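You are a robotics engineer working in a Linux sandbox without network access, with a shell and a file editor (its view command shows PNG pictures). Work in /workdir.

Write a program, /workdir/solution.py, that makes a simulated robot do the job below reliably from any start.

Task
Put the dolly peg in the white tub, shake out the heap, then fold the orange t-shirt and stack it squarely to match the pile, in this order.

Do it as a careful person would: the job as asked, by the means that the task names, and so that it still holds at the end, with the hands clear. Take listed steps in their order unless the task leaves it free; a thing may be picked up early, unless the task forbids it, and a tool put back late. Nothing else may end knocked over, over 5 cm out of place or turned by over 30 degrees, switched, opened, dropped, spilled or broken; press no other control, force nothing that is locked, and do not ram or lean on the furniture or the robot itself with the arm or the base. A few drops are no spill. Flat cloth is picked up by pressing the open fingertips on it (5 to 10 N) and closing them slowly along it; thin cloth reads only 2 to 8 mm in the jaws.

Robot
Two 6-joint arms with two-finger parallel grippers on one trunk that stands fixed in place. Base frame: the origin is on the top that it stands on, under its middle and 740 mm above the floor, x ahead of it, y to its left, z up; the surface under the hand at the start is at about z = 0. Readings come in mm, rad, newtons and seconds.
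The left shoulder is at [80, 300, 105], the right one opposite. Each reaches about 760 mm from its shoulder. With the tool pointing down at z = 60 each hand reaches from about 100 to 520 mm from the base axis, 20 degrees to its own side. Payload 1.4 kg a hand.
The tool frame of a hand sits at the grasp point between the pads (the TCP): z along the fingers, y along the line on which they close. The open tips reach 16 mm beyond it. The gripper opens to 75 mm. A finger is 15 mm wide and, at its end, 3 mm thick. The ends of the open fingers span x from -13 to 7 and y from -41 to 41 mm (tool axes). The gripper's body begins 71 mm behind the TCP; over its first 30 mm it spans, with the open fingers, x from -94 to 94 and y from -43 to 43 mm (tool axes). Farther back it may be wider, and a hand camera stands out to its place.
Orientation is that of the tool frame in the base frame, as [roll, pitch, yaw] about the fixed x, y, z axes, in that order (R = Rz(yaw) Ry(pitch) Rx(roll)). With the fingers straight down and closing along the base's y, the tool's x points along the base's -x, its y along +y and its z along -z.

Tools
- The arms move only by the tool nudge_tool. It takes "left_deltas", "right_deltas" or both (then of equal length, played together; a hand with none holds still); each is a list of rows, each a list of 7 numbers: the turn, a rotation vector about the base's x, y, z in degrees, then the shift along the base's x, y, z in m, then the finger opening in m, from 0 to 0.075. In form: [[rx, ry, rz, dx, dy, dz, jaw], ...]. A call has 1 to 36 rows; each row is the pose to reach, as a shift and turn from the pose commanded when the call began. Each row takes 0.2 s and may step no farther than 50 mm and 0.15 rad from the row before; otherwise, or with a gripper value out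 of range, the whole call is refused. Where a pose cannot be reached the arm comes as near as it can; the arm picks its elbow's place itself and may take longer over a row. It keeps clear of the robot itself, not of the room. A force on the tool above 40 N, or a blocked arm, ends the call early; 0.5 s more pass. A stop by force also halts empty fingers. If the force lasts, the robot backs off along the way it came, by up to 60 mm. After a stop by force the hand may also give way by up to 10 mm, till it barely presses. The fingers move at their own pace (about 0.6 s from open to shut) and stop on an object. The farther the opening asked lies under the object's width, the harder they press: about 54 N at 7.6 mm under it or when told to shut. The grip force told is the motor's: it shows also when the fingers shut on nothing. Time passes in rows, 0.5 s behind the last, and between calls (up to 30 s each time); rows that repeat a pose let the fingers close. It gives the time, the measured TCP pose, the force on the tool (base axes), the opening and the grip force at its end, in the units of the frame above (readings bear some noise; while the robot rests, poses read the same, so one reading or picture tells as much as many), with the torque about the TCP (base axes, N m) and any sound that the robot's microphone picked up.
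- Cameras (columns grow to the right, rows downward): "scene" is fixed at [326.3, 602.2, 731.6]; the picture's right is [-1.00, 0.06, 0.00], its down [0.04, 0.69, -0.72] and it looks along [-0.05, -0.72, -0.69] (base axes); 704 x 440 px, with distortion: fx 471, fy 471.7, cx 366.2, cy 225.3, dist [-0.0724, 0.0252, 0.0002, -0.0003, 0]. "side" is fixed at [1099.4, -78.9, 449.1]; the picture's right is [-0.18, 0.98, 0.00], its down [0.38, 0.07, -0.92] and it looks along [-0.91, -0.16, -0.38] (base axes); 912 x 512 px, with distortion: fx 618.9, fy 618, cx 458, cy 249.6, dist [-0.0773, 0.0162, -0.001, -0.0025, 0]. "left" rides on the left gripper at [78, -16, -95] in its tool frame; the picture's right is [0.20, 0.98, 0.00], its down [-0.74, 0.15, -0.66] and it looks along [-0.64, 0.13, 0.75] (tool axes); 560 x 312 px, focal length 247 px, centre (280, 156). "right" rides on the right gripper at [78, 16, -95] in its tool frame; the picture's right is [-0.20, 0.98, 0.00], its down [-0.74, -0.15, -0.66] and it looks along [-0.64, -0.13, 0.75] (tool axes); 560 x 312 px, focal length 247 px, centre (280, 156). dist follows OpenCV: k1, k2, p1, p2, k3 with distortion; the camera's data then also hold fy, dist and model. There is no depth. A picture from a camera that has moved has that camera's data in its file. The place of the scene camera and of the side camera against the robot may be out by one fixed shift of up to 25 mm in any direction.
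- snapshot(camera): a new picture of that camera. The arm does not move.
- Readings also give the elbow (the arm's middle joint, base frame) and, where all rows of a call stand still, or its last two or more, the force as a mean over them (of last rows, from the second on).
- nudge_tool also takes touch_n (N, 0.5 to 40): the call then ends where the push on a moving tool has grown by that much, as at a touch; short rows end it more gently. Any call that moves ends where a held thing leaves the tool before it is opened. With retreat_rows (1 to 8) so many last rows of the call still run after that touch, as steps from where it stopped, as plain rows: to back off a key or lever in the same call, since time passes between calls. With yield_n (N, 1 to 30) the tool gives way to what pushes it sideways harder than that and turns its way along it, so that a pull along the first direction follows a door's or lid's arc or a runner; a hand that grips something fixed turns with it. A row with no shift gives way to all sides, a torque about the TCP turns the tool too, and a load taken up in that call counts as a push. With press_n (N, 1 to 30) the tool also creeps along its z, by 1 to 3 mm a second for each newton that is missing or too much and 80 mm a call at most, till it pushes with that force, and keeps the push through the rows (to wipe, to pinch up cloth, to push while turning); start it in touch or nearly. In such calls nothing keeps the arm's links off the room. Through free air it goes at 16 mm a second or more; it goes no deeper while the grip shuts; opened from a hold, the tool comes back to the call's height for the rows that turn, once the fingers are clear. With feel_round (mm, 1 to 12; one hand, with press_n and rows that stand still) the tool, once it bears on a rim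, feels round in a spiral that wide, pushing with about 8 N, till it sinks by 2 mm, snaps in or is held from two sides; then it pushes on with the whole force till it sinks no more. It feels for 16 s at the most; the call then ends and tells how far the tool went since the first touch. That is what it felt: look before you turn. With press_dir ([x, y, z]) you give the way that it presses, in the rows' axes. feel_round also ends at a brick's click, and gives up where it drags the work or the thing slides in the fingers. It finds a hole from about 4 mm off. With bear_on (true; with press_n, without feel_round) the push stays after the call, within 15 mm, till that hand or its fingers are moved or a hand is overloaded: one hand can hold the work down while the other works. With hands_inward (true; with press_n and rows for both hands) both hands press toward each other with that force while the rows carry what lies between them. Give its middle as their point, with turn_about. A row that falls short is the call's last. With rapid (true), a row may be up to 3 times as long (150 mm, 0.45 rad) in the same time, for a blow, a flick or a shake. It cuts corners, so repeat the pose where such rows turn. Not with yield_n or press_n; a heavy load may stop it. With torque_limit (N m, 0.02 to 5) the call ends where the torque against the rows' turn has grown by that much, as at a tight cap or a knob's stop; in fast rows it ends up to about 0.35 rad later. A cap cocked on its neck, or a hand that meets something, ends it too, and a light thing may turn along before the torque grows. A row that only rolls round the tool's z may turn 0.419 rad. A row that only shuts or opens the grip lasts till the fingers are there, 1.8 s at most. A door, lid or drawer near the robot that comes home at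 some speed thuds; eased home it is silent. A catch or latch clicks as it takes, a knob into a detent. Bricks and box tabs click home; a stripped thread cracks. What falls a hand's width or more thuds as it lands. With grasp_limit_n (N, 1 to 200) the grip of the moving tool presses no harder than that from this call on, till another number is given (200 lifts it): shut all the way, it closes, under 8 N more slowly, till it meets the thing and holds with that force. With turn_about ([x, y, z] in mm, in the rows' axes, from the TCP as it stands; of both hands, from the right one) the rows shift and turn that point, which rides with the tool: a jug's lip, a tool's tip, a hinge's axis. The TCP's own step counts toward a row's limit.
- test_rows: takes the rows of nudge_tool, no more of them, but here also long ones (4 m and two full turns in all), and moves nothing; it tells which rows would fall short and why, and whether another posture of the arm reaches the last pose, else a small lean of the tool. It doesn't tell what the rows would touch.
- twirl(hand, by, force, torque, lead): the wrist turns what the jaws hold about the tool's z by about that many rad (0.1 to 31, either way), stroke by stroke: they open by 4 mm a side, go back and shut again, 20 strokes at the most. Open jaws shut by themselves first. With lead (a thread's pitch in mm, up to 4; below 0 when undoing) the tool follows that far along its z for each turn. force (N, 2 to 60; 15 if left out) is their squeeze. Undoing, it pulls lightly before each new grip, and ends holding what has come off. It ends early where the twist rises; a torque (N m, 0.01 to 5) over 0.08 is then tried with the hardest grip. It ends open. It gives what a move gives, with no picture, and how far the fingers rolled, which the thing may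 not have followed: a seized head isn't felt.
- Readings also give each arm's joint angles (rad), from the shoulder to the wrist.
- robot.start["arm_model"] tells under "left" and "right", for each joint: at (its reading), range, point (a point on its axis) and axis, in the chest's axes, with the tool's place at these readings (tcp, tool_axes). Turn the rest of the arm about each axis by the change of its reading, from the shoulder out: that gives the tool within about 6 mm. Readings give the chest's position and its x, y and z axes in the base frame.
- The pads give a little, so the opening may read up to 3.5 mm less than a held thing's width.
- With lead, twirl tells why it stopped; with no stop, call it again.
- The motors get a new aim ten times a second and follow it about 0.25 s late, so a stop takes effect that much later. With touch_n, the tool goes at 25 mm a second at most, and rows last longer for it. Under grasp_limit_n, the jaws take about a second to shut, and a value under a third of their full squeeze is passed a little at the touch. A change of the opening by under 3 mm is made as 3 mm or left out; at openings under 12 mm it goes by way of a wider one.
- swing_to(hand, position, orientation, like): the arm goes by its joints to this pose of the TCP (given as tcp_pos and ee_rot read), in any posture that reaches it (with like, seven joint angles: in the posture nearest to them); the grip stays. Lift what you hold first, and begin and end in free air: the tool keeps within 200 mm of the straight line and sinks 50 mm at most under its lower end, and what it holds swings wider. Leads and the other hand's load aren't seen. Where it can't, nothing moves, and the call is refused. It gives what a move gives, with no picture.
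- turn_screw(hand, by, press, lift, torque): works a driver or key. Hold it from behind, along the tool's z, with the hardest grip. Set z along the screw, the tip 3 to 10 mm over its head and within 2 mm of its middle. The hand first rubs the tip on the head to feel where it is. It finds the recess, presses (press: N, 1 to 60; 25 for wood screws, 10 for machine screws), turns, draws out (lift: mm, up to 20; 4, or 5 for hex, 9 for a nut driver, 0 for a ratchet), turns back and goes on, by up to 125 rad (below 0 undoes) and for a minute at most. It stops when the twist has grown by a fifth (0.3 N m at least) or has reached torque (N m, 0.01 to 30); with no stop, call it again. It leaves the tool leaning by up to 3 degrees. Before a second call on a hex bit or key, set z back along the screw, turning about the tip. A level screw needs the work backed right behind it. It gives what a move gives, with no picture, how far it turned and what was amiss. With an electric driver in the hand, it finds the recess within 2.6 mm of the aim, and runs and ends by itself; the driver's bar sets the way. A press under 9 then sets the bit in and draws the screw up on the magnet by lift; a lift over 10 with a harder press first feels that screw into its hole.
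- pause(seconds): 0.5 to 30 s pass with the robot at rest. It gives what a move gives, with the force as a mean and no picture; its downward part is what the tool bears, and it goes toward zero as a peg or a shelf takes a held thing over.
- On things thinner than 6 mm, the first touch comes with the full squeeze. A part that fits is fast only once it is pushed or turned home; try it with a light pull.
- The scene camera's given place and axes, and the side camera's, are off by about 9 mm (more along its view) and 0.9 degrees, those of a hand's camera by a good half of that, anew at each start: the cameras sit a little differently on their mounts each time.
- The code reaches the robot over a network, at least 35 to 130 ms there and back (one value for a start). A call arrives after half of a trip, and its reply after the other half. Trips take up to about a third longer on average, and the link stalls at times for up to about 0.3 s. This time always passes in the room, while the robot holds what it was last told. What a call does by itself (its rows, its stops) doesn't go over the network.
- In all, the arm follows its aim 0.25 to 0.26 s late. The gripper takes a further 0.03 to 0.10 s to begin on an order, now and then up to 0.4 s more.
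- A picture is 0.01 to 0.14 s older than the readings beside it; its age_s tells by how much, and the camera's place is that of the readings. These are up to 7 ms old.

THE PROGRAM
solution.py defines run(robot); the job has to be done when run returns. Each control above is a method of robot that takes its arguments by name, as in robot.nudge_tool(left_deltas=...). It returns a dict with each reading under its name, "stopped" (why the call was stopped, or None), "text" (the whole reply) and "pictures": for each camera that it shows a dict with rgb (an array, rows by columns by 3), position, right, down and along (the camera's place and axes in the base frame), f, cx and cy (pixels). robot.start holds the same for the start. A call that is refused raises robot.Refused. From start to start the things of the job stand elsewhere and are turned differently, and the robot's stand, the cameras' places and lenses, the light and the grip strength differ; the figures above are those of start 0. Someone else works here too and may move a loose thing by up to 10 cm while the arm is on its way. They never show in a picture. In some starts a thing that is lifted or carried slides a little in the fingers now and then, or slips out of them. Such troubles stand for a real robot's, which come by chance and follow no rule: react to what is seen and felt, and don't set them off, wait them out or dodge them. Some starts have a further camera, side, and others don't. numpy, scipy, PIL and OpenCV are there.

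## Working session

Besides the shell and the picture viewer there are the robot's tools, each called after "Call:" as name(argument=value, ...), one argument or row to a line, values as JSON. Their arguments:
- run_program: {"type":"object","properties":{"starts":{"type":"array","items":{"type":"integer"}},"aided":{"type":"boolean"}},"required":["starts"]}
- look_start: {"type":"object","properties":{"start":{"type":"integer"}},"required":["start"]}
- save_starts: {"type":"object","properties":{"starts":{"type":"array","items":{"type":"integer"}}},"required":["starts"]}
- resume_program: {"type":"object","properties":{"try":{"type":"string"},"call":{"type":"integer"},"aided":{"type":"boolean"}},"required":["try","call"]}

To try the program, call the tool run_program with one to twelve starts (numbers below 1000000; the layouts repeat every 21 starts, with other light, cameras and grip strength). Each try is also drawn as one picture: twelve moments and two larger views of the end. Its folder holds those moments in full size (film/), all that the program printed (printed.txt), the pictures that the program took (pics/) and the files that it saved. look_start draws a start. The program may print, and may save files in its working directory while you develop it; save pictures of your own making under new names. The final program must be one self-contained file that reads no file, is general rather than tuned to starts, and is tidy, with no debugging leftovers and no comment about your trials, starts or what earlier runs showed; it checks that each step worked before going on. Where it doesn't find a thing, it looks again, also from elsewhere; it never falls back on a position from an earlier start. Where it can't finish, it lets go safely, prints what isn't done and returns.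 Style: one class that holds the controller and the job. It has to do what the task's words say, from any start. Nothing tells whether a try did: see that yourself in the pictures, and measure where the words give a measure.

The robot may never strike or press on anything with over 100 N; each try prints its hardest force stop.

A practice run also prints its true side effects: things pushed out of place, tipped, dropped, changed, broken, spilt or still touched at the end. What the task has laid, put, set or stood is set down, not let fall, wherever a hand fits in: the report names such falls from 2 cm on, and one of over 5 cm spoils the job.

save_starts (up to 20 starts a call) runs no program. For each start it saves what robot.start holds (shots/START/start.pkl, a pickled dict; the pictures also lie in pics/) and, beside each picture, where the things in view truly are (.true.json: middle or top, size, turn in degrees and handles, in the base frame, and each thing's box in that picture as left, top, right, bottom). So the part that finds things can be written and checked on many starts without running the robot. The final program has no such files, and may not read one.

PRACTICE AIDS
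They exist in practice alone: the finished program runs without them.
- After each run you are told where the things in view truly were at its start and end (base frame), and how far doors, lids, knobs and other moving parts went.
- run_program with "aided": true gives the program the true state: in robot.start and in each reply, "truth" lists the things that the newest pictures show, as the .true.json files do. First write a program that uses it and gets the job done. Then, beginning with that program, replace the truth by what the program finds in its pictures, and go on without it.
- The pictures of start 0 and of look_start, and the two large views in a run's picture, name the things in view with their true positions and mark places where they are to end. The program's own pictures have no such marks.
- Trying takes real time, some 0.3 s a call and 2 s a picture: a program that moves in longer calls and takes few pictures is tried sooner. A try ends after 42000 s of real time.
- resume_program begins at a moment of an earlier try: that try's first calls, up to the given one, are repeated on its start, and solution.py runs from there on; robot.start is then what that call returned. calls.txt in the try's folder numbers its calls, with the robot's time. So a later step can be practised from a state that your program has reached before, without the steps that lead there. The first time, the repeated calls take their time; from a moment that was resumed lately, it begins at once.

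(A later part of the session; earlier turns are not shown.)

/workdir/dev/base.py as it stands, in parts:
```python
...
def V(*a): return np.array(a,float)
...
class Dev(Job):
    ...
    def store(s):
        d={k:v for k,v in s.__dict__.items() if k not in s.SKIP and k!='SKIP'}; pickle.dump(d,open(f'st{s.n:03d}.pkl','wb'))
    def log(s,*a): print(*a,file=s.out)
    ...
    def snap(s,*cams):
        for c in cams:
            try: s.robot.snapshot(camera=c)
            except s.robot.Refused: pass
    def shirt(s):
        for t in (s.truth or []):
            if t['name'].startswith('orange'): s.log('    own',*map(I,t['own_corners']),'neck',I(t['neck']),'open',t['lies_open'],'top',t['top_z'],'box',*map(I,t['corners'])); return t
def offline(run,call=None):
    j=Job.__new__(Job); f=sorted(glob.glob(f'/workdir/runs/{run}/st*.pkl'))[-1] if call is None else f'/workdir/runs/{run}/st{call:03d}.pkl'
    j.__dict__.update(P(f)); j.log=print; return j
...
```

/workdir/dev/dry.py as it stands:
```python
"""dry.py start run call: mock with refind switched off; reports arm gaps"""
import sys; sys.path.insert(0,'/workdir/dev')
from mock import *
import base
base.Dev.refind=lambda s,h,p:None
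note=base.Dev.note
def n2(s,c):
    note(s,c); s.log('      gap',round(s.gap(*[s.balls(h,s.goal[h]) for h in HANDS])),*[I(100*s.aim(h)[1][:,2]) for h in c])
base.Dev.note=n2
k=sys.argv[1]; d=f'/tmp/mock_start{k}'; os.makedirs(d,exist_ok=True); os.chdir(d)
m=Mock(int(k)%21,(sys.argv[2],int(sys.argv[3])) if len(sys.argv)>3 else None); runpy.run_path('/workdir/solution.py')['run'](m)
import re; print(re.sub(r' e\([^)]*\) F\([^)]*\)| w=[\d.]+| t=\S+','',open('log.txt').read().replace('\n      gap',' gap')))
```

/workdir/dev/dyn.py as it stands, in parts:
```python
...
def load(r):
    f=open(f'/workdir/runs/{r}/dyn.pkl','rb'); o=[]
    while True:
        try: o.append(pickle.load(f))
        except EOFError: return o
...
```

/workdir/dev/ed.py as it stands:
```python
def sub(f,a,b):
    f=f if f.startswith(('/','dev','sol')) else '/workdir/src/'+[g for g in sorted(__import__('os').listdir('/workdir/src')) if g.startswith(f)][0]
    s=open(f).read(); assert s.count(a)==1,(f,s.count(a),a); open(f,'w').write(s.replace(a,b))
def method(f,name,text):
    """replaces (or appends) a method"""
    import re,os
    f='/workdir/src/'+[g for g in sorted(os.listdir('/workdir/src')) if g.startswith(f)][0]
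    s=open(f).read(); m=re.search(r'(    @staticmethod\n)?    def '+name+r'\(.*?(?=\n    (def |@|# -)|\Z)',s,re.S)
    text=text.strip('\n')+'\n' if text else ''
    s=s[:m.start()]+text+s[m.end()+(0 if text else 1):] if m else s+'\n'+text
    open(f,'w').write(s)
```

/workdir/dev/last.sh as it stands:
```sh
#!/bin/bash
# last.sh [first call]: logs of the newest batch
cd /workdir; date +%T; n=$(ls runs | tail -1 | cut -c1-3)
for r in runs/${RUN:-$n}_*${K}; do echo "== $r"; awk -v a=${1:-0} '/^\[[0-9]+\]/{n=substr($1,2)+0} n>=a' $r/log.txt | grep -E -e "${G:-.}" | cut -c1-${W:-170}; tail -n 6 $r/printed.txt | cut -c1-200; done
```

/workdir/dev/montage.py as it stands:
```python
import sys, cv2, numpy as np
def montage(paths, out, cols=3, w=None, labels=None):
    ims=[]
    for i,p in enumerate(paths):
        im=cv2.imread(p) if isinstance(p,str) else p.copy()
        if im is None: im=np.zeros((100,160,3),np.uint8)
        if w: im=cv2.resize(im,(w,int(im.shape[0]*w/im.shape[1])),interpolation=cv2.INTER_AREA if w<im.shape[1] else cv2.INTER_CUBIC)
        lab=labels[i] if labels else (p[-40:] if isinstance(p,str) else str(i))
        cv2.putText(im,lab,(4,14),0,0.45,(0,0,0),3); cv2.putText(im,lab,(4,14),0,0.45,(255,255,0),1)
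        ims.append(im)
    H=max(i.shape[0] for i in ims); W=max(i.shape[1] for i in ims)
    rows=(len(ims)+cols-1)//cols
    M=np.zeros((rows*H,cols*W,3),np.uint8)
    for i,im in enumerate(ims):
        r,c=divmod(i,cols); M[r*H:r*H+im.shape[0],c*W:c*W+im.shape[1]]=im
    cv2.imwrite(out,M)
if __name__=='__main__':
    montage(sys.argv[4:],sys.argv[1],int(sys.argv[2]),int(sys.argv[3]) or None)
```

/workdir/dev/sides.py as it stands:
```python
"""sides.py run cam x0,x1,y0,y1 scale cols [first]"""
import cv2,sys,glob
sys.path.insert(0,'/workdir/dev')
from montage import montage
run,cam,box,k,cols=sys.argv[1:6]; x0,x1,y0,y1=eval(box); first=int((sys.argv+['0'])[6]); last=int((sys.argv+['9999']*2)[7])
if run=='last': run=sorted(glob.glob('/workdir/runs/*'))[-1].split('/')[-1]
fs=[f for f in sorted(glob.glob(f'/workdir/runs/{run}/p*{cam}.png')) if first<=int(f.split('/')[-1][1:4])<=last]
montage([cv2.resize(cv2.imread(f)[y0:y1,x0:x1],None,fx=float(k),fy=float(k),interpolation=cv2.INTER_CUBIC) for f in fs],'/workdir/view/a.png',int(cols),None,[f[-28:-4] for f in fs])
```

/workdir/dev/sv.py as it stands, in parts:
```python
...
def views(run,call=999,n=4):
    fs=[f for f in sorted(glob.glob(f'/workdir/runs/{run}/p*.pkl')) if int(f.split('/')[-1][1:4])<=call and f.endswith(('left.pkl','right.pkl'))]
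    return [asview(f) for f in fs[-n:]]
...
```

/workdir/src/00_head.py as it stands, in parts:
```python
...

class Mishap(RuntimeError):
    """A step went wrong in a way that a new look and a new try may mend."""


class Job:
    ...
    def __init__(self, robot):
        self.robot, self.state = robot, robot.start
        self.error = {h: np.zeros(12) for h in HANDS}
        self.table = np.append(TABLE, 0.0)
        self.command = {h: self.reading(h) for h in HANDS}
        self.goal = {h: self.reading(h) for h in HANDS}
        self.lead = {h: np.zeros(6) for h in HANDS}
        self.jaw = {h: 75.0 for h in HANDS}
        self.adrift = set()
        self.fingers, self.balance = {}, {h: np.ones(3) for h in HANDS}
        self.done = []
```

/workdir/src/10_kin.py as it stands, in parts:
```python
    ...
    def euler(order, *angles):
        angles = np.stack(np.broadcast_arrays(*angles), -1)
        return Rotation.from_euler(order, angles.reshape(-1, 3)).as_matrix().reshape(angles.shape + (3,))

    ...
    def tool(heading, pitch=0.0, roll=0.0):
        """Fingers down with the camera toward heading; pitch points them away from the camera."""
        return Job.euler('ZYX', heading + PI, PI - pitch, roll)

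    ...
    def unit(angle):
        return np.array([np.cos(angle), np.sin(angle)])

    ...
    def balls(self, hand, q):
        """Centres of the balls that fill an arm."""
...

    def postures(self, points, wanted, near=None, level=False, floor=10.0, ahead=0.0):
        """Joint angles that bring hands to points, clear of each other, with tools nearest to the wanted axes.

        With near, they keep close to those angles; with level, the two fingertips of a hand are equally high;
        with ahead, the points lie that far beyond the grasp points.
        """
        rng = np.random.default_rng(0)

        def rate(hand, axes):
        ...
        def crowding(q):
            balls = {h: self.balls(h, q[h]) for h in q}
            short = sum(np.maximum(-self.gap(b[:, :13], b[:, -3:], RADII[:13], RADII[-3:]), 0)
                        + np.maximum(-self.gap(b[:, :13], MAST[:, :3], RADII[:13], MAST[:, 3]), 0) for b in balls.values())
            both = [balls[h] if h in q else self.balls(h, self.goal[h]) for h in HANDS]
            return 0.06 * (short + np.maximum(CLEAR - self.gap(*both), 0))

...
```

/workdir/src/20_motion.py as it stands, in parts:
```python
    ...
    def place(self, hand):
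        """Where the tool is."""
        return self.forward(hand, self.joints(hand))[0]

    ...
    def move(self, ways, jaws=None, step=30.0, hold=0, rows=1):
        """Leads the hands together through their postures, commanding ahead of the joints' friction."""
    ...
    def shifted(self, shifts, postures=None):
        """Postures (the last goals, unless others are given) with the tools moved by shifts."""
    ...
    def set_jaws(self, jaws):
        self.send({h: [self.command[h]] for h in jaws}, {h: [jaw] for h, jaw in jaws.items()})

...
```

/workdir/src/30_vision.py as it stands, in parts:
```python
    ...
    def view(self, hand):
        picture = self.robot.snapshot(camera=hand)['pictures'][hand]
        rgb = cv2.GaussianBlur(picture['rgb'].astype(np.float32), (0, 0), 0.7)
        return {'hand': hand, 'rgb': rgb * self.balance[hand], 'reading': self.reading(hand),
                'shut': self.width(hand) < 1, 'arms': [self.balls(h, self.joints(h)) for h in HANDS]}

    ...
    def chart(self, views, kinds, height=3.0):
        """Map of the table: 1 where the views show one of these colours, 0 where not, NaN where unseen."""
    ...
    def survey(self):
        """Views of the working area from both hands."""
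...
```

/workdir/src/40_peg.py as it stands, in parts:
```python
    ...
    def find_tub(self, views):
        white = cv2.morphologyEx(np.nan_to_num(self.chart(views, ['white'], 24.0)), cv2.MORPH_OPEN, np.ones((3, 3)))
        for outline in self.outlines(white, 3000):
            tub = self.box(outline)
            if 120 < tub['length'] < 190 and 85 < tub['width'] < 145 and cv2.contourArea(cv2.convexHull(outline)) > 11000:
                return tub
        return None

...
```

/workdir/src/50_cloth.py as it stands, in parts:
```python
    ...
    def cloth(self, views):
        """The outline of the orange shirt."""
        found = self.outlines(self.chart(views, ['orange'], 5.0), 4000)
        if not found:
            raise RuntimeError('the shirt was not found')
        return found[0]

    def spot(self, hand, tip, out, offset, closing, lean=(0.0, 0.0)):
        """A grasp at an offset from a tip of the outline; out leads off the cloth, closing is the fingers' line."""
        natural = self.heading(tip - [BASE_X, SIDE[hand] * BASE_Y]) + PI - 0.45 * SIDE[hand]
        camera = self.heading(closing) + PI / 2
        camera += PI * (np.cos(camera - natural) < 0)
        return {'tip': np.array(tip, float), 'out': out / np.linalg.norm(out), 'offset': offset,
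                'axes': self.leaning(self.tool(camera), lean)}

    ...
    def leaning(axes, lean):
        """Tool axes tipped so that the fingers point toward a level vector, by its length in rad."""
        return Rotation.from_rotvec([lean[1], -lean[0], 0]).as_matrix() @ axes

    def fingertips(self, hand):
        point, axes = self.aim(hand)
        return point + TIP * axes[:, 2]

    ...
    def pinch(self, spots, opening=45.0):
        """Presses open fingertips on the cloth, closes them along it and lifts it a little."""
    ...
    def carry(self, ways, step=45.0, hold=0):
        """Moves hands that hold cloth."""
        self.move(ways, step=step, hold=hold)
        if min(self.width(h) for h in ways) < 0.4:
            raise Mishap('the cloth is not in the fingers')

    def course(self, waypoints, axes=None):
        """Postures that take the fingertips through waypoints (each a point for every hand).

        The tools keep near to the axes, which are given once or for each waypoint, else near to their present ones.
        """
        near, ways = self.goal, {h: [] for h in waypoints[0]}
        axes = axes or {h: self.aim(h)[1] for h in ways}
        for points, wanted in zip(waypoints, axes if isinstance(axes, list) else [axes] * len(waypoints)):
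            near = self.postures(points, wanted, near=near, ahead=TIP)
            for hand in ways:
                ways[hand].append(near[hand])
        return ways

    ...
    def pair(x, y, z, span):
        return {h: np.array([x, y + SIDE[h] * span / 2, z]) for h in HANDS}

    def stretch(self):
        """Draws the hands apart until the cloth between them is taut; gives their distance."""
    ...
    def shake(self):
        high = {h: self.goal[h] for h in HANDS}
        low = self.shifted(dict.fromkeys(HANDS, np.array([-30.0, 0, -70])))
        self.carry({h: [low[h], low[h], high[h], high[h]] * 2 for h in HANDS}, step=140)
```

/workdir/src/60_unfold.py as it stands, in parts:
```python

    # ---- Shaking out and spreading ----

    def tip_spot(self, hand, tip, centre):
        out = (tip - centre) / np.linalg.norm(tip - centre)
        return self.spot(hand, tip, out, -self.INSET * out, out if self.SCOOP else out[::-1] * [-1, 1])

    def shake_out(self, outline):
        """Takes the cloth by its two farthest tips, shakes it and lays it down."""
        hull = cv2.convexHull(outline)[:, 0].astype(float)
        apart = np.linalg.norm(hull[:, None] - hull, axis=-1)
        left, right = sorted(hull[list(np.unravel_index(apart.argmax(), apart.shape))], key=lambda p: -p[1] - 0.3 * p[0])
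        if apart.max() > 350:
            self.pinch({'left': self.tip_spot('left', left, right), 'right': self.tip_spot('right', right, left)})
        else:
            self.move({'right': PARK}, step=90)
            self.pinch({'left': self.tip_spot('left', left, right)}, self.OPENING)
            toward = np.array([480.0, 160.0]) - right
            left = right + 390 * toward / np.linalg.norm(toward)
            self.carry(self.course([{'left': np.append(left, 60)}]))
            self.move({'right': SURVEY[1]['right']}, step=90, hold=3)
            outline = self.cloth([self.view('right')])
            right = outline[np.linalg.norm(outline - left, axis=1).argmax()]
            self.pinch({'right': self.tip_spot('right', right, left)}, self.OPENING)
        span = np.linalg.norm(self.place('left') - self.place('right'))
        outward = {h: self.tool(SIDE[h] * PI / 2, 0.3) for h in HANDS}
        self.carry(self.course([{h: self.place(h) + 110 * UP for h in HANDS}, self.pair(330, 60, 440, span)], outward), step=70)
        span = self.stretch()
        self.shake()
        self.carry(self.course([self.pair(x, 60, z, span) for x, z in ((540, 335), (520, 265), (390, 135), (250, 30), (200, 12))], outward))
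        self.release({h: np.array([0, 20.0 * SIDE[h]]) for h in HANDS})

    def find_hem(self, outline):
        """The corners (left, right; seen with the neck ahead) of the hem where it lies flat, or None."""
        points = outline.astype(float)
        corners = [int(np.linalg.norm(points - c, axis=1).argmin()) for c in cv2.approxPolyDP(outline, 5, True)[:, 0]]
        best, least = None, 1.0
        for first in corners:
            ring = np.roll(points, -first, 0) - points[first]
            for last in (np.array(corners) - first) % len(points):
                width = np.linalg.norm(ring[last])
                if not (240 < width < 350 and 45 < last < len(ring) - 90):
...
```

```bash
cd /workdir; dev/last.sh 22
```

```text
22:55:57
== runs/023_start0
[24]  t=20/22  |l (231,368,337) e(-2,-6,1) F(0,2,-3) w=0.0
[25]  t=22/24  |r (706,-169,70) e(1,-1,3) F(2,1,2) w=60.2
[26] touch_down t=24/25  |r (708,-168,42) e(3,0,14) F(2,0,3) w=60.2
[27]  t=25/26  |r (710,-168,38) e(5,0,20) F(0,1,5) w=59.8
[29]  t=27/28  |r (740,-166,38) e(3,6,20) F(-8,-2,3) w=59.8
wedge ('blue ', [817.0, -180.0, 31.0], -6.0) ('white', [831.0, -183.0, 10.0], -8.0)
[32]  t=28/32  |r (764,-169,38) e(2,6,19) F(-11,-1,3) w=59.8
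wedge ('blue ', [842.0, -184.0, 31.0], -7.0) ('white', [856.0, -186.0, 10.0], -10.0)
[35]  t=30/35  |r (759,-170,41) e(-3,5,-21) F(-1,0,-2) w=59.8
up ('blue ', [842.0, -184.0, 31.0], -7.0) ('white', [856.0, -186.0, 10.0], -10.0)
== runs/023_start1
[24]  t=20/21  |l (232,367,338) e(-1,-7,2) F(0,0,-3) w=0.0
[25] press_drag t=23/22  |r (702,-209,82) e(-3,0,-1) F(0,0,1) w=0.0
[26] settle<press_drag t=24/23  |r (704,-208,86) e(-1,1,3) F(-7,-2,0) w=0.0
[27] touch_down<press_drag t=25/24  |r (706,-206,55) e(1,3,10) F(0,0,2) w=0.0
[28] press<press_drag t=26/25  |r (708,-205,52) e(3,4,20) F(0,0,2) w=0.0
pressed ('blue ', [762.0, -186.0, 31.0], 28.0) ('white', [773.0, -184.0, 10.0], 25.0)
[30] press_drag t=28/28  |r (694,-215,51) e(11,6,20) F(7,1,1) w=0.0
dragged ('blue ', [758.0, -188.0, 30.0], 27.0) ('white', [770.0, -185.0, 10.0], 25.0)
[32] press_drag t=29/32  |r (672,-225,51) e(10,8,19) F(5,1,1) w=0.0
dragged ('blue ', [751.0, -191.0, 30.0], 27.0) ('white', [764.0, -188.0, 10.0], 25.0)
[34] rise<press_drag t=30/34  |r (667,-229,185) e(6,4,15) F(-1,0,0) w=0.0
== runs/023_start12
[24]  t=22/23  |l (230,367,337) e(-3,-6,1) F(0,0,-3) w=0.0
[25]  t=24/25  |r (634,-196,49) e(-3,0,4) F(1,0,2) w=0.0
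[26] settle t=25/26  |r (634,-195,42) e(-2,1,-3) F(-6,-1,1) w=0.0
[28]  t=28/30  |r (696,-186,51) e(-1,-1,6) F(-7,-2,1) w=0.0
pushed ('white', [764.0, -172.0, 10.0], 9.0) ('blue ', [796.0, -168.0, 31.0], 11.0)
[31]  t=29/32  |r (681,-188,132) e(3,0,1) F(-1,0,-2) w=0.0
[32] press_drag t=31/33  |r (672,-185,59) e(-3,0,-4) F(1,-1,1) w=0.0
[33] settle<press_drag t=32/34  |r (677,-184,67) e(1,0,4) F(-6,-1,0) w=0.0
[34] touch_down<press_drag t=33/35  |r (679,-184,41) e(3,1,17) F(-2,0,4) w=0.0
[35] press<press_drag t=35/37  |r (716,-181,54) e(40,4,121) F(-5,-1,16) w=0.0
pressed ('white', [764.0, -172.0, 10.0], 9.0) ('blue ', [797.0, -168.0, 31.0], 11.0)
[37] press_drag t=37/39 stopped in row 4 (right hand): the arm was blocked (hand on something outside); the commanded pose is now the measured one |r (701,-181,66) e(0,0,
     > stops so far: 1
     > stopped in row 4 (right hand): the arm was blocked (hand on something outside); the commanded pose is now the measured one
Mishap('a move was cut short')
== runs/023_start2
[24]  t=20/22  |l (232,367,336) e(-2,-6,0) F(0,1,-3) w=0.0
[25] press_drag t=23/24  |r (700,-260,78) e(-5,-1,-4) F(1,0,1) w=0.0
[26] settle<press_drag t=23/24  |r (701,-261,79) e(-4,-2,-3) F(-8,0,-1) w=0.0
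[27] touch_down<press_drag t=25/26  |r (705,-261,53) e(1,-2,8) F(0,0,3) w=0.0
[28] press<press_drag t=26/27  |r (730,-261,42) e(26,-2,79) F(-3,-1,8) w=0.0
pressed ('blue ', [783.0, -239.0, 29.0], 22.0) ('white', [784.0, -238.0, 10.0], 18.0)
[30] press_drag t=28/31  |r (712,-264,42) e(31,4,79) F(7,1,4) w=0.0
dragged ('blue ', [767.0, -242.0, 29.0], 21.0) ('white', [768.0, -241.0, 10.0], 18.0)
[32] press_drag t=29/34  |r (689,-269,42) e(31,7,79) F(9,2,6) w=0.0
dragged ('blue ', [745.0, -247.0, 29.0], 21.0) ('white', [746.0, -246.0, 10.0], 18.0)
[34] rise<press_drag t=31/37  |r (664,-275,186) e(7,1,16) F(0,0,0) w=0.0
== runs/023_start4
[24]  t=20/22  |l (232,366,337) e(-1,-8,2) F(0,-2,-3) w=0.0
[25]  t=22/24  |r (655,-245,46) e(-1,1,1) F(0,0,2) w=0.0
[27]  t=25/27  |r (714,-228,52) e(-1,-3,7) F(-7,-1,1) w=0.0
pushed ('white', [783.0, -204.0, 10.0], 18.0) ('blue ', [803.0, -197.0, 31.0], 20.0)
[30]  t=26/30  |r (699,-231,133) e(4,0,1) F(0,0,-2) w=0.0
[31] press_drag t=28/31  |r (694,-228,54) e(-4,0,-8) F(1,-1,1) w=0.0
[32] settle<press_drag t=29/31  |r (699,-228,64) e(2,0,1) F(-5,-1,-1) w=0.0
[33] touch_down<press_drag t=30/33  |r (699,-228,34) e(1,0,9) F(0,0,3) w=0.0
[34] press<press_drag t=31/34  |r (708,-226,32) e(10,2,35) F(-3,-1,6) w=0.0
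pressed ('white', [787.0, -203.0, 10.0], 18.0) ('blue ', [806.0, -197.0, 31.0], 20.0)
[36] press_drag t=32/37  |r (696,-231,33) e(17,3,36) F(5,1,1) w=0.0
dragged ('white', [784.0, -204.0, 10.0], 18.0) ('blue ', [803.0, -197.0, 31.0], 20.0)
[38] press_drag t=34/39  |r (676,-233,29) e(16,7,32) F(8,2,2) w=0.0
dragged ('white', [784.0, -204.0, 10.0], 18.0) ('blue ', [803.0, -197.0, 31.0], 20.0)
[40] rise<press_drag t=35/41  |r (665,-235,181) e(5,5,11) F(0,0,0) w=0.0
== runs/023_start5
[24]  t=20/22  |l (232,365,338) e(-1,-8,2) F(-1,1,-3) w=0.0
[25]  t=22/24  |r (694,-192,75) e(0,0,8) F(1,0,2) w=60.5
[26] touch_down t=24/25  |r (699,-191,51) e(5,1,22) F(1,-1,3) w=60.5
[27]  t=25/26  |r (700,-191,51) e(6,1,24) F(1,-1,4) w=60.5
[29]  t=26/28 stopped in row 2 (right hand): the force on the tool passed its limit at 40 N (the readings are from after the stop); the commanded pose is now the measured
     > stops so far: 1, the hardest at 40 N
     > stopped in row 2 (right hand): the force on the tool passed its limit at 40 N (the readings are from after the stop); the commanded pose is now the measured one
Mishap('a move was cut short')
```

```bash
cd /workdir; cat > solution.py <<'E'
import sys; sys.path.insert(0,'/workdir/dev')
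from base import *
def run(robot):
    j=Dev(robot,('020_start1',211))
    try:
        ahead=j.unit(0.15); left=j.unit(0.15+PI/2); spots={}
        for h,tip in zip(HANDS,(V(337,198),V(372,-20))):
            out=SIDE[h]*left
            spots[h]=j.spot(h,tip,out-ahead,15*ahead-22*out,ahead,-0.5*out)
        j.pinch(spots,46.0); j.snap('side')
        span=np.linalg.norm(j.fingertips('left')-j.fingertips('right'))+5
        A=lambda l:{h:j.leaning(j.tool(SIDE[h]*PI/2,0.55),(l,0)) for h in HANDS}
        j.carry(j.course([j.pair(400,80,100,span),j.pair(440,80,190,span),j.pair(440,80,270,span)],A(0)),hold=1); j.snap('side')
        j.carry(j.course([j.pair(250,60,270,span)],A(0)),hold=2); j.snap('side')
        j.carry(j.course([j.pair(290,60,205,span),j.pair(380,60,110,span)],A(0)),step=30); j.snap('side')
        j.carry(j.course([j.pair(450,60,45,span),j.pair(480,60,22,span)],[A(-0.2),A(-0.4)]),step=25,hold=1); j.snap('side')
        j.log(j.aim('left')[1][:,2],j.aim('right')[1][:,2])
        j.set_jaws(dict.fromkeys(HANDS,35.))
        a=j.shifted({h:V(20,8*SIDE[h],15) for h in HANDS}); b=j.shifted({h:V(30,25*SIDE[h],70) for h in HANDS}); j.move({h:[a[h],b[h]] for h in HANDS})
        j.survey(); j.snap('side'); j.shirt()
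    except RuntimeError as e: print(e); j.snap('scene','side')
    j.store()
E
python3 dev/dry.py 1 020_start1 211 2>&1 | tail -22; python3 - <<'E'
import json
print(json.load(open('/workdir/shots/0/pics/000_scene.true.json')))
E
```

```text
low right (392,2,-28) -8
low right (392,2,-28) -8
low right (392,2,-28) -8
low right (392,2,-28) -8
[212] send<pinch  |l (355,187,60) |r (387,-2,71) gap 68 (7,-47,-88) (-7,47,-88)
[213] send<pinch  |l (354,187,40) |r (386,-3,38) gap 68 (7,-47,-88) (-7,47,-88)
[214] send<touch_down  |l (353,187,-2) |r (385,-4,-5) gap 68 (7,-47,-88) (-7,47,-88)
[215] send<press  |l (353,188,-20) |r (384,-5,-30) gap 69 (7,-47,-88) (-7,47,-88)
[216] send<pinch  |l (353,188,-20) |r (384,-5,-30) gap 69 (7,-47,-88) (-7,47,-88)
[217] send<pinch  |l (355,187,47) |r (385,-4,49) gap 68 (7,-47,-88) (-7,47,-88)
[219] send  |l (428,181,291) |r (434,-23,278) gap 122 (30,-59,-75) (21,66,-72)
[221] send  |l (239,165,277) |r (243,-48,279) gap 112 (22,-61,-76) (2,59,-81)
[223] send  |l (383,158,115) |r (383,-37,115) gap 81 (1,-51,-86) (0,50,-87)
[225] send  |l (480,160,35) |r (480,-42,33) gap 103 (-15,-55,-82) (-15,60,-79)
[-0.15 -0.55 -0.82] [-0.15  0.6  -0.79]
[227] send<set_jaws  |l (480,160,35) |r (480,-42,33) gap 103 (-15,-55,-82) (-15,60,-79)
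[228] send  |l (509,185,117) |r (510,-67,117) gap 165 (2,-58,-82) (-2,64,-77)
[229] send<rise  |l (508,185,180) |r (507,-66,180) gap 169 (15,-57,-81) (9,66,-74)
[230] send<survey  |l (334,246,363) |r (328,-117,338) gap 341 (60,-59,-55) (9,85,-52)
[233] send<survey  |l (384,230,307) |r (342,-217,313) gap 296 (46,-44,-77) (44,46,-77)
    own (240,-276,1) (231,-204,1) (334,-148,1) (159,-252,1) neck (258,-113,5) open 0.21 top 111.0 box (184,-298,3) (353,-149,8) (280,-99,2) (136,-267,4)

{'time_s': 0.0, 'things': [{'name': 'dolly peg', 'centre': [442.0, -236.0, 9.0], 'size': [17.0, 110.0, 17.0], 'yaw': -20.0, 'tilt': 0, 'foot_top_z': [0.0, 17.0], 'box': [265, 190, 290, 226]}, {'name': 'dolly tub', 'top': [552.0, -265.0, 4.0], 'size': [94.0, 134.0], 'yaw': -1.0}, {'name': 'orange t-shirt', 'centre': [254.0, -203.0, 32.0], 'corners': [[210.0, -301.0, 2.0], [354.0, -133.0, 4.0], [306.0, -102.0, 3.0], [137.0, -251.0, 8.0]], 'top_z': 111.0, 'own_corners': [[250.0, -124.0, 1.0], [259.0, -196.0, 1.0], [156.0, -252.0, 1.0], [331.0, -148.0, 1.0]], 'lies_open': 0.21, 'neck': [232.0, -287.0, 5.0], 'box': [315, 172, 407, 244]}, {'name': 'white tub', 'centre': [552.0, -265.0, 23.0], 'size': [100.0, 140.0, 45.0], 'yaw': -1.0, 'tilt': 0, 'foot_top_z': [0.0, 45.0], 'box': [201, 170, 256, 224]}, {'name': 'folded blue t-shirt', 'centre': [807.0, -180.0, 31.0], 'size': [189.0, 229.0, 21.0], 'yaw': -5.0, 'tilt': 0, 'foot_top_z': [21.0, 42.0], 'box': [50, 190, 160, 261]}, {'name': 'folded white t-shirt', 'centre': [819.0, -182.0, 10.0], 'size': [189.0, 229.0, 21.0], 'yaw': -7.0, 'tilt': 0, 'foot_top_z': [-2.0, 22.0], 'box': [53, 198, 163, 266]}]}
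```

Call:
resume_program(
  try="020_start1",
  call=211,
  aided=true,
)

```text
start 1: the program ran to its end; ended at 305 s after 27 calls; force stops 0; side effects: none; picture: runs/024_start1/film.png
truly, at the start (base frame, mm): dolly peg middle [451.0, -272.0, 9.0], turned 3.0 degrees; dolly tub top [538.0, -276.0, 4.0], turned 2.0 degrees; orange t-shirt middle [236.0, -197.0, 32.0], its own corners (two of the hem, then the upper outer ends) [[240.0, -276.0, 1.0], [231.0, -204.0, 1.0], [334.0, -148.0, 1.0], [159.0, -252.0, 1.0]], the middle of its top edge [258.0, -113.0, 5.0], 21% lying open; white tub middle [538.0, -276.0, 23.0], turned 2.0 degrees; brass thumb nut middle [500.0, 336.0, -185.0], turned -180.0 degrees; brass thumb nut middle [554.0, 336.0, -185.0], turned -180.0 degrees; fretwork board middle [527.0, 228.0, -190.0], turned 180.0 degrees; brass thumb nut middle [608.0, 336.0, -185.0], turned -180.0 degrees; folded blue t-shirt middle [761.0, -186.0, 31.0], turned 28.0 degrees; folded white t-shirt middle [773.0, -184.0, 10.0], turned 25.0 degrees
truly, at the end (base frame, mm): dolly peg middle [543.0, -272.0, 13.0], turned 0.0 degrees; dolly tub top [538.0, -276.0, 4.0], turned 2.0 degrees; orange t-shirt middle [443.0, 53.0, 12.0], its own corners (two of the hem, then the upper outer ends) [[359.0, -46.0, 17.0], [386.0, 206.0, 11.0], [403.0, 76.0, 6.0], [420.0, 72.0, 8.0]], the middle of its top edge [333.0, 15.0, 3.0], 35% lying open; white tub middle [538.0, -276.0, 23.0], turned 2.0 degrees
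```

```bash
cd /workdir; dev/last.sh; python3 dev/sides.py last side 300,820,130,512 1 3
```

```text
23:07:27
== runs/024_start1
[212] pinch t=269/3  |l (355,187,68) e(1,1,-1) F(1,0,2) w=75.0 |r (387,-1,75) e(3,2,6) F(3,2,1) w=75.0
    refind left (337,198) (2,2)
    refind right (372,-20) (2,11)
[215] pinch t=270/9  |l (357,189,49) e(1,0,0) F(0,-1,2) w=46.0 |r (389,7,49) e(2,0,0) F(0,-1,2) w=46.2
[216] touch_down<pinch t=272/26  |l (360,188,18) e(4,0,12) F(-1,0,12) w=45.8 |r (389,8,25) e(3,1,19) F(0,-1,13) w=46.2
[217] press<pinch t=273/36  |l (361,187,18) e(5,-1,10) F(-2,-1,10) w=45.8 |r (389,8,26) e(2,1,17) F(-1,-3,8) w=46.2
[218] pinch t=280/114  |l (368,187,19) e(12,-2,11) F(-2,-1,4) w=6.6 |r (394,12,28) e(7,5,18) F(-1,-2,6) w=7.7
[219] pinch t=281/124  |l (362,188,38) e(6,0,-1) F(0,-1,-2) w=6.6 |r (390,9,42) e(3,2,2) F(0,0,-1) w=7.7
[221]  t=283/156  |l (432,175,281) e(-3,-1,-1) F(0,-1,-3) w=6.6 |r (432,-19,283) e(-4,-2,2) F(-6,-2,-6) w=7.5
[223]  t=286/181  |l (237,159,282) e(-10,2,0) F(2,0,2) w=6.6 |r (247,-36,282) e(-3,1,-1) F(2,2,3) w=7.5
[225]  t=288/208  |l (379,154,123) e(0,-1,-1) F(0,-1,1) w=6.6 |r (381,-34,123) e(1,0,-1) F(0,0,-1) w=7.5
[227]  t=291/275  |l (483,155,39) e(1,-1,4) F(-8,0,-1) w=6.6 |r (486,-36,43) e(3,0,9) F(-8,-2,-1) w=7.5
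[-0.15 -0.56 -0.82] [-0.14  0.61 -0.78]
[229] set_jaws t=297/419  |l (480,155,38) e(-3,0,3) F(-5,0,0) w=34.5 |r (486,-36,45) e(3,1,10) F(2,1,1) w=35.4
[230]  t=298/451  |l (510,181,99) e(-3,0,-6) F(-1,0,-2) w=34.5 |r (513,-62,95) e(0,-1,-9) F(1,0,-1) w=35.4
[231] rise<survey t=299/458  |l (509,180,171) e(-3,0,1) F(0,0,-2) w=34.5 |r (511,-62,167) e(-1,-1,-3) F(6,3,3) w=35.4
[232] survey t=303/461  |l (334,246,362) e(-1,0,2) F(2,0,2) w=0.0 |r (329,-114,334) e(-5,1,-4) F(3,-1,2) w=0.0
[235] survey t=305/463  |l (386,230,307) e(1,0,-4) F(-3,-1,-4) w=0.0 |r (340,-215,308) e(1,-1,2) F(2,1,1) w=0.0
    own (359,-46,17) (386,206,11) (403,76,6) (420,72,8) neck (333,15,3) open 0.35 top 47.0 box (519,-49,22) (529,168,25) (386,206,11) (356,-61,11)
```

View /workdir/view/a.png

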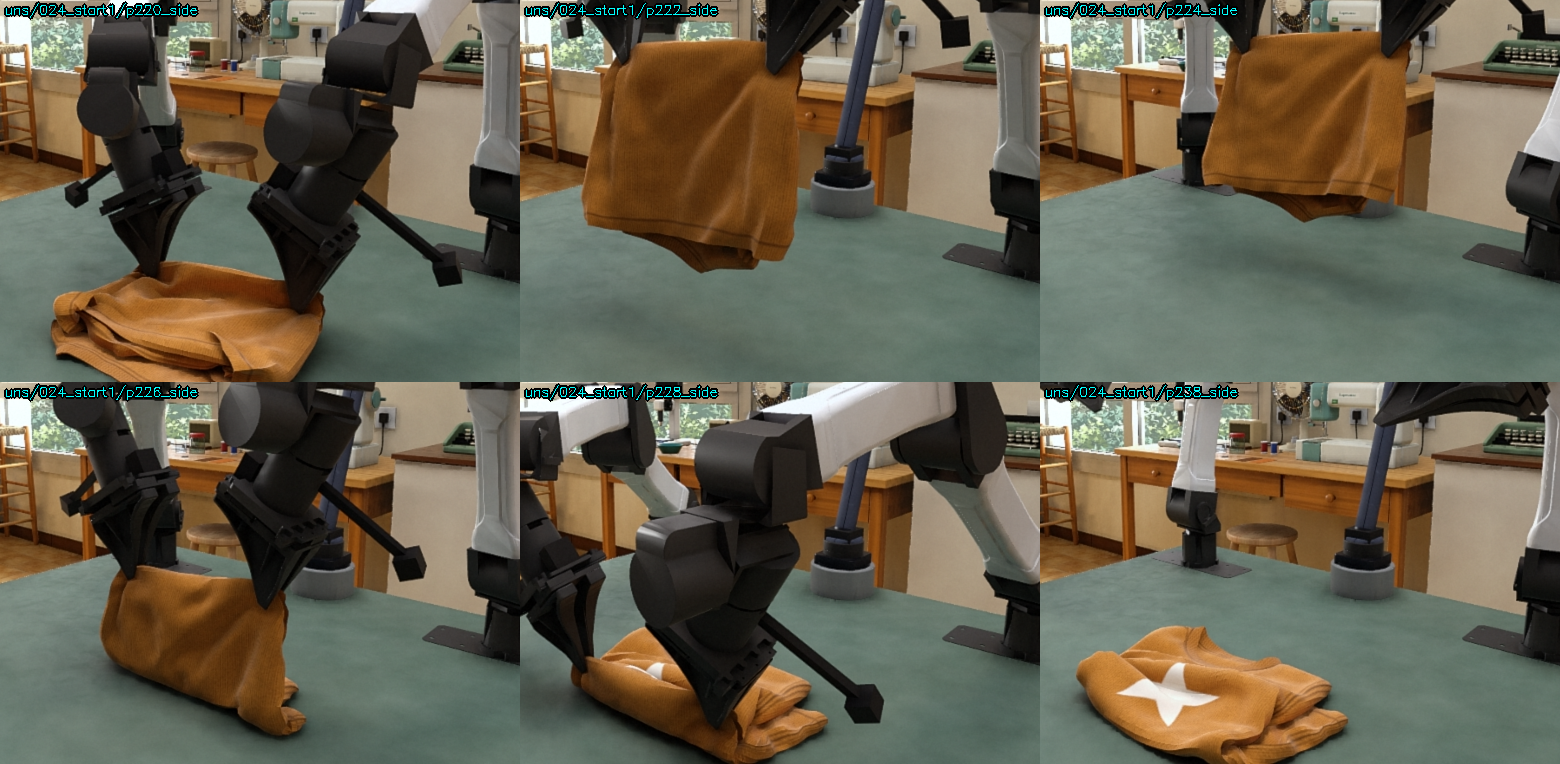

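```bash
cd /workdir; S=2.6 X="(280,580)" Y="(-110,250)" python3 dev/sv.py 024_start1:999; python3 - <<'E'
import cv2,sys,glob
sys.path.insert(0,'dev')
from montage import montage
a=cv2.imread('view/a.png'); b=cv2.imread('runs/024_start1/p228_side.png')[280:512,350:720]; c=cv2.imread('runs/024_start1/p237_right.png')
montage([a,cv2.resize(b,None,fx=1.5,fy=1.5,interpolation=cv2.INTER_CUBIC),c],'view/a.png',3)
E
```

```text
(no output)
```

View /workdir/view/a.png

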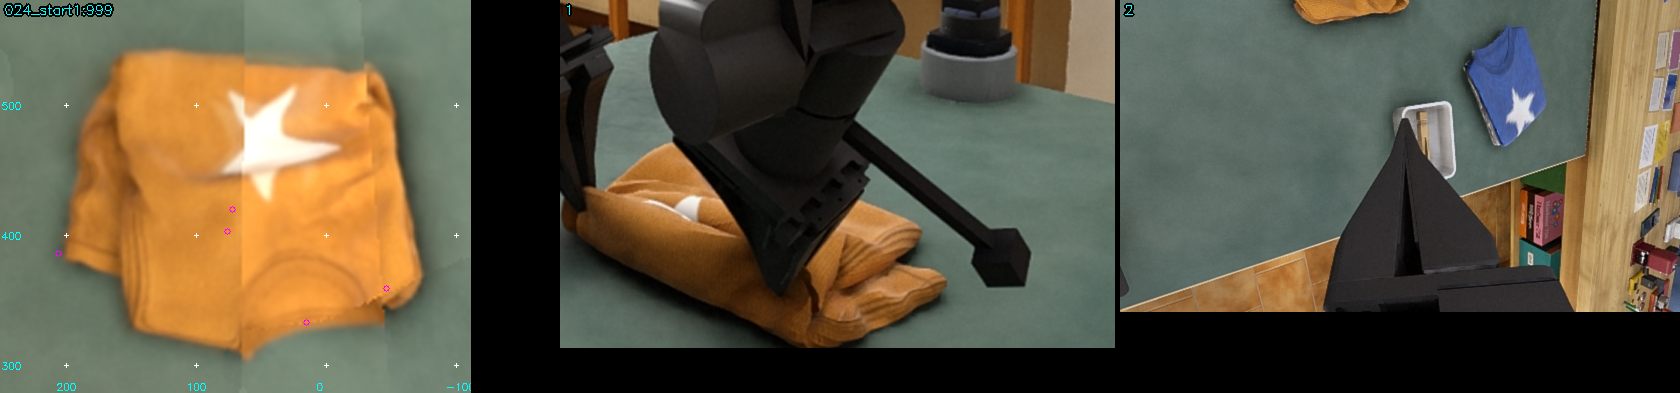

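```bash
cd /workdir; python3 - <<'E'
import sys; sys.path.insert(0,'dev')
from ed import *
sub('00',"        self.done = []\n","        self.blocks, self.done = {}, []\n")
sub('10',"""    def postures(self, points""","""    def headroom(self, balls, radii):
        \"\"\"The least distance of sets of balls from the things that stand on the table.\"\"\"
        least = np.full(balls.shape[:-2], 100.0)
        for block in self.blocks.values():
            inside = (balls - np.append(block['centre'], 0)) @ self.euler('ZYX', block['along'], 0, 0)
            beyond = abs(inside) - [block['length'] / 2, block['width'] / 2, block['height']]
            apart = np.linalg.norm(np.maximum(beyond, 0), axis=-1) + np.minimum(beyond.max(-1), 0)
            least = np.minimum(least, (apart - radii).min(-1))
        return least

    def postures(self, points""")
sub('10',"""                        + np.maximum(-self.gap(b[:, :13], MAST[:, :3], RADII[:13], MAST[:, 3]), 0) for b in balls.values())""",
"""                        + np.maximum(-self.gap(b[:, :13], MAST[:, :3], RADII[:13], MAST[:, 3]), 0)
                        + np.maximum(12 - self.headroom(b[:, 1:13], RADII[1:13]), 0) for b in balls.values())""")
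sub('40',"""                return tub
        return None""","""                self.blocks['tub'] = {**tub, 'height': 45.0}
                return tub
        return None""")
open('src/60_unfold.py','w').write('''
    # ---- Shaking out and spreading ----

    def tip_spot(self, hand, tip, centre):
        out = (tip - centre) / np.linalg.norm(tip - centre)
        return self.spot(hand, tip, out, -16 * out, out[::-1] * [-1, 1])

    def take_tips(self, left, right):
        self.pinch({'left': self.tip_spot('left', left, right), 'right': self.tip_spot('right', right, left)}, 40.0)

    def take_heap(self, outline):
        """Takes the cloth by its two farthest tips; where they lie close, one is first drawn away."""
        hull = cv2.convexHull(outline)[:, 0].astype(float)
        apart = np.linalg.norm(hull[:, None] - hull, axis=-1)
        left, right = sorted(hull[list(np.unravel_index(apart.argmax(), apart.shape))], key=lambda p: -p[1] - 0.3 * p[0])
        if apart.max() > 350:
            return self.take_tips(left, right)
        self.move({'right': PARK}, step=90)
        self.pinch({'left': self.tip_spot('left', left, right)}, 40.0)
        toward = np.array([480.0, 160.0]) - right
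        left = right + 390 * toward / np.linalg.norm(toward)
        self.carry(self.course([{'left': np.append(left, 50)}]))
        self.move({'right': SURVEY[1]['right']}, step=90, hold=3)
        outline = self.cloth([self.view('right')])
        right = outline[np.linalg.norm(outline - left, axis=1).argmax()]
        self.pinch({'right': self.tip_spot('right', right, left)}, 40.0)

    def hang(self, span, height):
        """Holds the cloth up, taut between the hands, and shakes it; gives their distance."""
        lifted = {h: self.fingertips(h) + 110 * UP for h in HANDS}
        self.carry(self.course([lifted, self.pair(330, height, span)], [self.axes(), self.facing(0.3)]), step=70)
        span = self.stretch()
        self.shake()
        return span

    def shake_out(self):
        """Shakes the held cloth and lays it down, drawing it toward the robot."""
        span = self.hang(np.linalg.norm(self.place('left') - self.place('right')), 425)
        way = ((540, 320), (520, 250), (390, 120), (250, 20), (200, 5))
        self.carry(self.course([self.pair(x, z, span) for x, z in way], self.facing(0.3)))
        self.release()

    def change_hands(self, outline, hem):
        """Takes the shirt by its cuffs, sets them down one behind the other and takes each with the other hand."""
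        across = outline @ (hem[0] - hem[1])
        self.take_tips(*sorted((outline[across.argmax()], outline[across.argmin()]), key=lambda p: -p[1]))
        near, far = np.array([215.0, 0.0]), np.array([520.0, 30.0])
        halfway = {'left': np.array([230.0, 170, 230]), 'right': np.array([470.0, -110, 230])}
        way = [{h: self.fingertips(h) + 120 * UP for h in HANDS}, halfway,
               *({'left': np.append(near + [0, y], z), 'right': np.append(far + [0, y], z)} for y, z in ((60, 200), (0, 5)))]
        turned = [{h: self.tool(SIDE[h] * PI / 2 + turn, 0.2) for h in HANDS} for turn in (0.7, 1.3, 1.3)]
        self.carry(self.course(way, [self.axes(), *turned]), step=60)
        self.release()
        outline = self.cloth(self.survey())
        tips = [outline[(outline @ way - 0.7 * np.linalg.norm(outline - at, axis=1)).argmax()]
                for at, way in ((far, [1, 0]), (near, [-1, 0]))]
        self.take_tips(*tips)

    def find_hem(self, outline):
        """The corners of the hem where it lies flat (left, right, as seen from the neck), or None."""
        points = outline.astype(float)
        corners = [int(np.linalg.norm(points - c, axis=1).argmin()) for c in cv2.approxPolyDP(outline, 5, True)[:, 0]]
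        best, least = None, 1.0
        for first in corners:
            ring = np.roll(points, -first, 0) - points[first]
            for last in (np.array(corners) - first) % len(points):
                width = np.linalg.norm(ring[last])
                if not (270 < width < 345 and 45 < last < len(ring) - 90):
                    continue
                along = ring[last] / width
                inward = np.array([along[1], -along[0]])
                sides = np.array([ring[-45], ring[last + 45] - ring[last]])
                sides /= np.linalg.norm(sides, axis=1)[:, None]
                fault = (abs(ring[:last] @ inward).max() / 28) ** 2 + ((1 - sides @ inward) / 0.3).sum()
                if fault < least:
                    best, least = (points[first], points[first] + ring[last]), fault
        return best

    def face_up(self, views, outline):
        """Whether the star on the shirt's front shows."""
        inside = cv2.fillPoly(np.zeros(GRID, np.uint8), [np.int32((outline - ORIGIN) / CELL)], 1)
        white = self.chart(views, ['white'], 5.0) > 0.5
        return (white & (cv2.erode(inside, np.ones((3, 3))) > 0)).sum() * CELL ** 2 > 1300

    def spread(self, hem):
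        """Takes the shirt by the corners of its hem, shakes it and lays it down with the neck near."""
        left = (hem[0] - hem[1]) / np.linalg.norm(hem[0] - hem[1])
        out = np.array([left[1], -left[0]])
        sides = {h: SIDE[h] * left for h in HANDS}
        self.pinch({h: self.spot(h, tip, sides[h] + out, -19 * out - 13 * sides[h], out, -0.25 * sides[h])
                    for h, tip in zip(HANDS, hem)}, 36.0)
        span = self.hang(np.linalg.norm(self.place('left') - self.place('right')) - 20, 455)
        way = ((230, 445), (130, 430), (145, 385), (290, 245), (430, 110), (535, 35), (572, 8))
        self.carry(self.course([self.pair(x, z, span) for x, z in way], self.facing(0.3)))
        self.release()
''')
method('50','pair','''
    @staticmethod
    def pair(x, z, span):
        return {h: np.array([x, MIDDLE + SIDE[h] * span / 2, z]) for h in HANDS}

    def axes(self):
        return {h: self.aim(h)[1] for h in HANDS}

    def facing(self, lean, turn=0.0):
        """Tools side by side that lean toward each other, with the cameras on the outside."""
        return {h: self.tool(SIDE[h] * PI / 2 + turn, lean) for h in HANDS}
''')
method('50','release','''
    def release(self):
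        """Lets go of cloth that both hands have brought down to the table."""
        self.move({h: self.goal[h] for h in HANDS}, dict.fromkeys(HANDS, 45.0), rows=3, hold=1)
        self.move(self.shifted(dict.fromkeys(HANDS, 55 * UP)))
''')
sub('50',"axes = axes or {h: self.aim(h)[1] for h in ways}","axes = axes or self.axes()")
sub('60',"turned = [{h: self.tool(SIDE[h] * PI / 2 + turn, 0.2) for h in HANDS} for turn in (0.7, 1.3, 1.3)]","turned = [self.facing(0.2, turn) for turn in (0.7, 1.3, 1.3)]")
sub('00',"\n\nclass Mishap","# The line (y) along which the shirt is laid out.\nMIDDLE = 50.0\n\n\nclass Mishap")
E
cat > /tmp/t1.py <<'E'
import sys; sys.path.insert(0,'/workdir/dev')
from mock import *
from sv import views
import base
for run,call in (('015_start0',109),('015_start1',125),('015_start2',106),('015_start3',107),('015_start1',150),('015_start0',135)):
    j=offline(run); j.blocks={}; vs=views(run,call); o=j.cloth(vs); print(run,j.find_hem(o),j.face_up(vs,o),cv2.contourArea(o))
E
python3 /tmp/t1.py
cat > solution.py <<'E'
import sys; sys.path.insert(0,'/workdir/dev')
from base import *
from sv import views
def run(robot):
    j=Dev(robot,('015_start1',125)); j.blocks={'tub':dict(centre=V(545,-240),along=PI/2,length=155,width=120,height=45)}
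    vs=views('015_start1',125); o=j.cloth(vs); hem=j.find_hem(o)
    j.survey=lambda:(Job.survey(j),vs)[1]; j.SKIP+=('survey',)
    tt=j.take_tips; n=[0]
    def f(a,b):
        n[0]+=1; tt(*((a,b) if n[0]==1 else (V(536,30),V(199,0))))
    j.take_tips=f; j.SKIP+=('take_tips',)
    j.change_hands(o,hem); j.shake_out(); j.survey(); j.spread(hem); j.survey()
E
sed -i 's/^def n2(s,c):/import numpy as np\ndef pathgap(s,c):\n    n=len(next(iter(c.values()))); return min(s.gap(*[s.balls(h,np.array(c[h][i])+s.error[h][:6] if h in c else s.goal[h]) for h in HANDS]) for i in range(n)), min(s.headroom(s.balls(h,np.array(c[h])+s.error[h][:6])[:,1:13],RADII[1:13]).min() for h in c)\ndef n2(s,c):/; s/round(s.gap(\*\[s.balls(h,s.goal\[h\]) for h in HANDS\]))/I(pathgap(s,c))/; s/I(100\*s.aim(h)\[1\]\[:,2\])/I(100*s.aim(h)[1][:,2])+I(100*s.aim(h)[1][:,0])/' dev/dry.py; python3 dev/dry.py 1 015_start1 125 2>&1 | grep -v ^low
```

```text
015_start0 (array([492., 198.]), array([ 450., -114.])) False 103114.0
015_start1 (array([478., 244.]), array([500., -62.])) True 108790.0
015_start2 (array([490., 214.]), array([ 500., -100.])) False 108242.0
015_start3 (array([444., 240.]), array([446., -72.])) False 95680.0
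015_start1 None False 137720.0
015_start0 None True 129348.0
Traceback (most recent call last):
  File "/workdir/dev/dry.py", line 14, in <module>
    m=Mock(int(k)%21,(sys.argv[2],int(sys.argv[3])) if len(sys.argv)>3 else None); runpy.run_path('/workdir/solution.py')['run'](m)
                                                                                   ~~~~~~~~~~~~~~~~~~~~~~~~~~~~~~~~~~~~~~~~~~~~~^^^
  File "/workdir/solution.py", line 12, in run
    j.change_hands(o,hem); j.shake_out(); j.survey(); j.spread(hem); j.survey()
    ~~~~~~~~~~~~~~^^^^^^^
  File "job", line 776, in change_hands
  File "/workdir/solution.py", line 10, in f
    n[0]+=1; tt(*((a,b) if n[0]==1 else (V(536,30),V(199,0))))
             ~~^^^^^^^^^^^^^^^^^^^^^^^^^^^^^^^^^^^^^^^^^^^^^^^
  File "job", line 739, in take_tips
  File "job", line 673, in pinch
  File "job", line 262, in move
  File "/workdir/dev/base.py", line 34, in send
    try: Job.send(s,commands,jaws,**o)
         ~~~~~~~~^^^^^^^^^^^^^^^^^^^^^
  File "job", line 228, in send
  File "/workdir/dev/base.py", line 16, in call
    j=s.job; j.store(); r=getattr(s.r,name)(**kw); j.n+=1; j.truth=r.get('truth') or j.truth
                          ~~~~~~~~~~~~~~~~~^^^^^^
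  File "/workdir/dev/mock.py", line 25, in nudge_tool
    assert np.linalg.norm(a[0]-b[0])<=50*k and Rotation.from_matrix(a[1]@b[1].T).magnitude()<=0.15*k and 0<=w[6]<=0.075,(h,i,w)
           ^^^^^^^^^^^^^^^^^^^^^^^^^^^^^^^^^^^^^^^^^^^^^^^^^^^^^^^^^^^^^^^^^^^^^^^^^^^^^^^^^^^^^^^^^^^^^^^^^^^^^^^^^^^^
AssertionError: ('left', 0, [45.78705582991804, -3.4711621740108276, -84.47046197071033, 0.03293381348457507, -0.002810511396393821, -0.19040110171538954, 0.009375])
```

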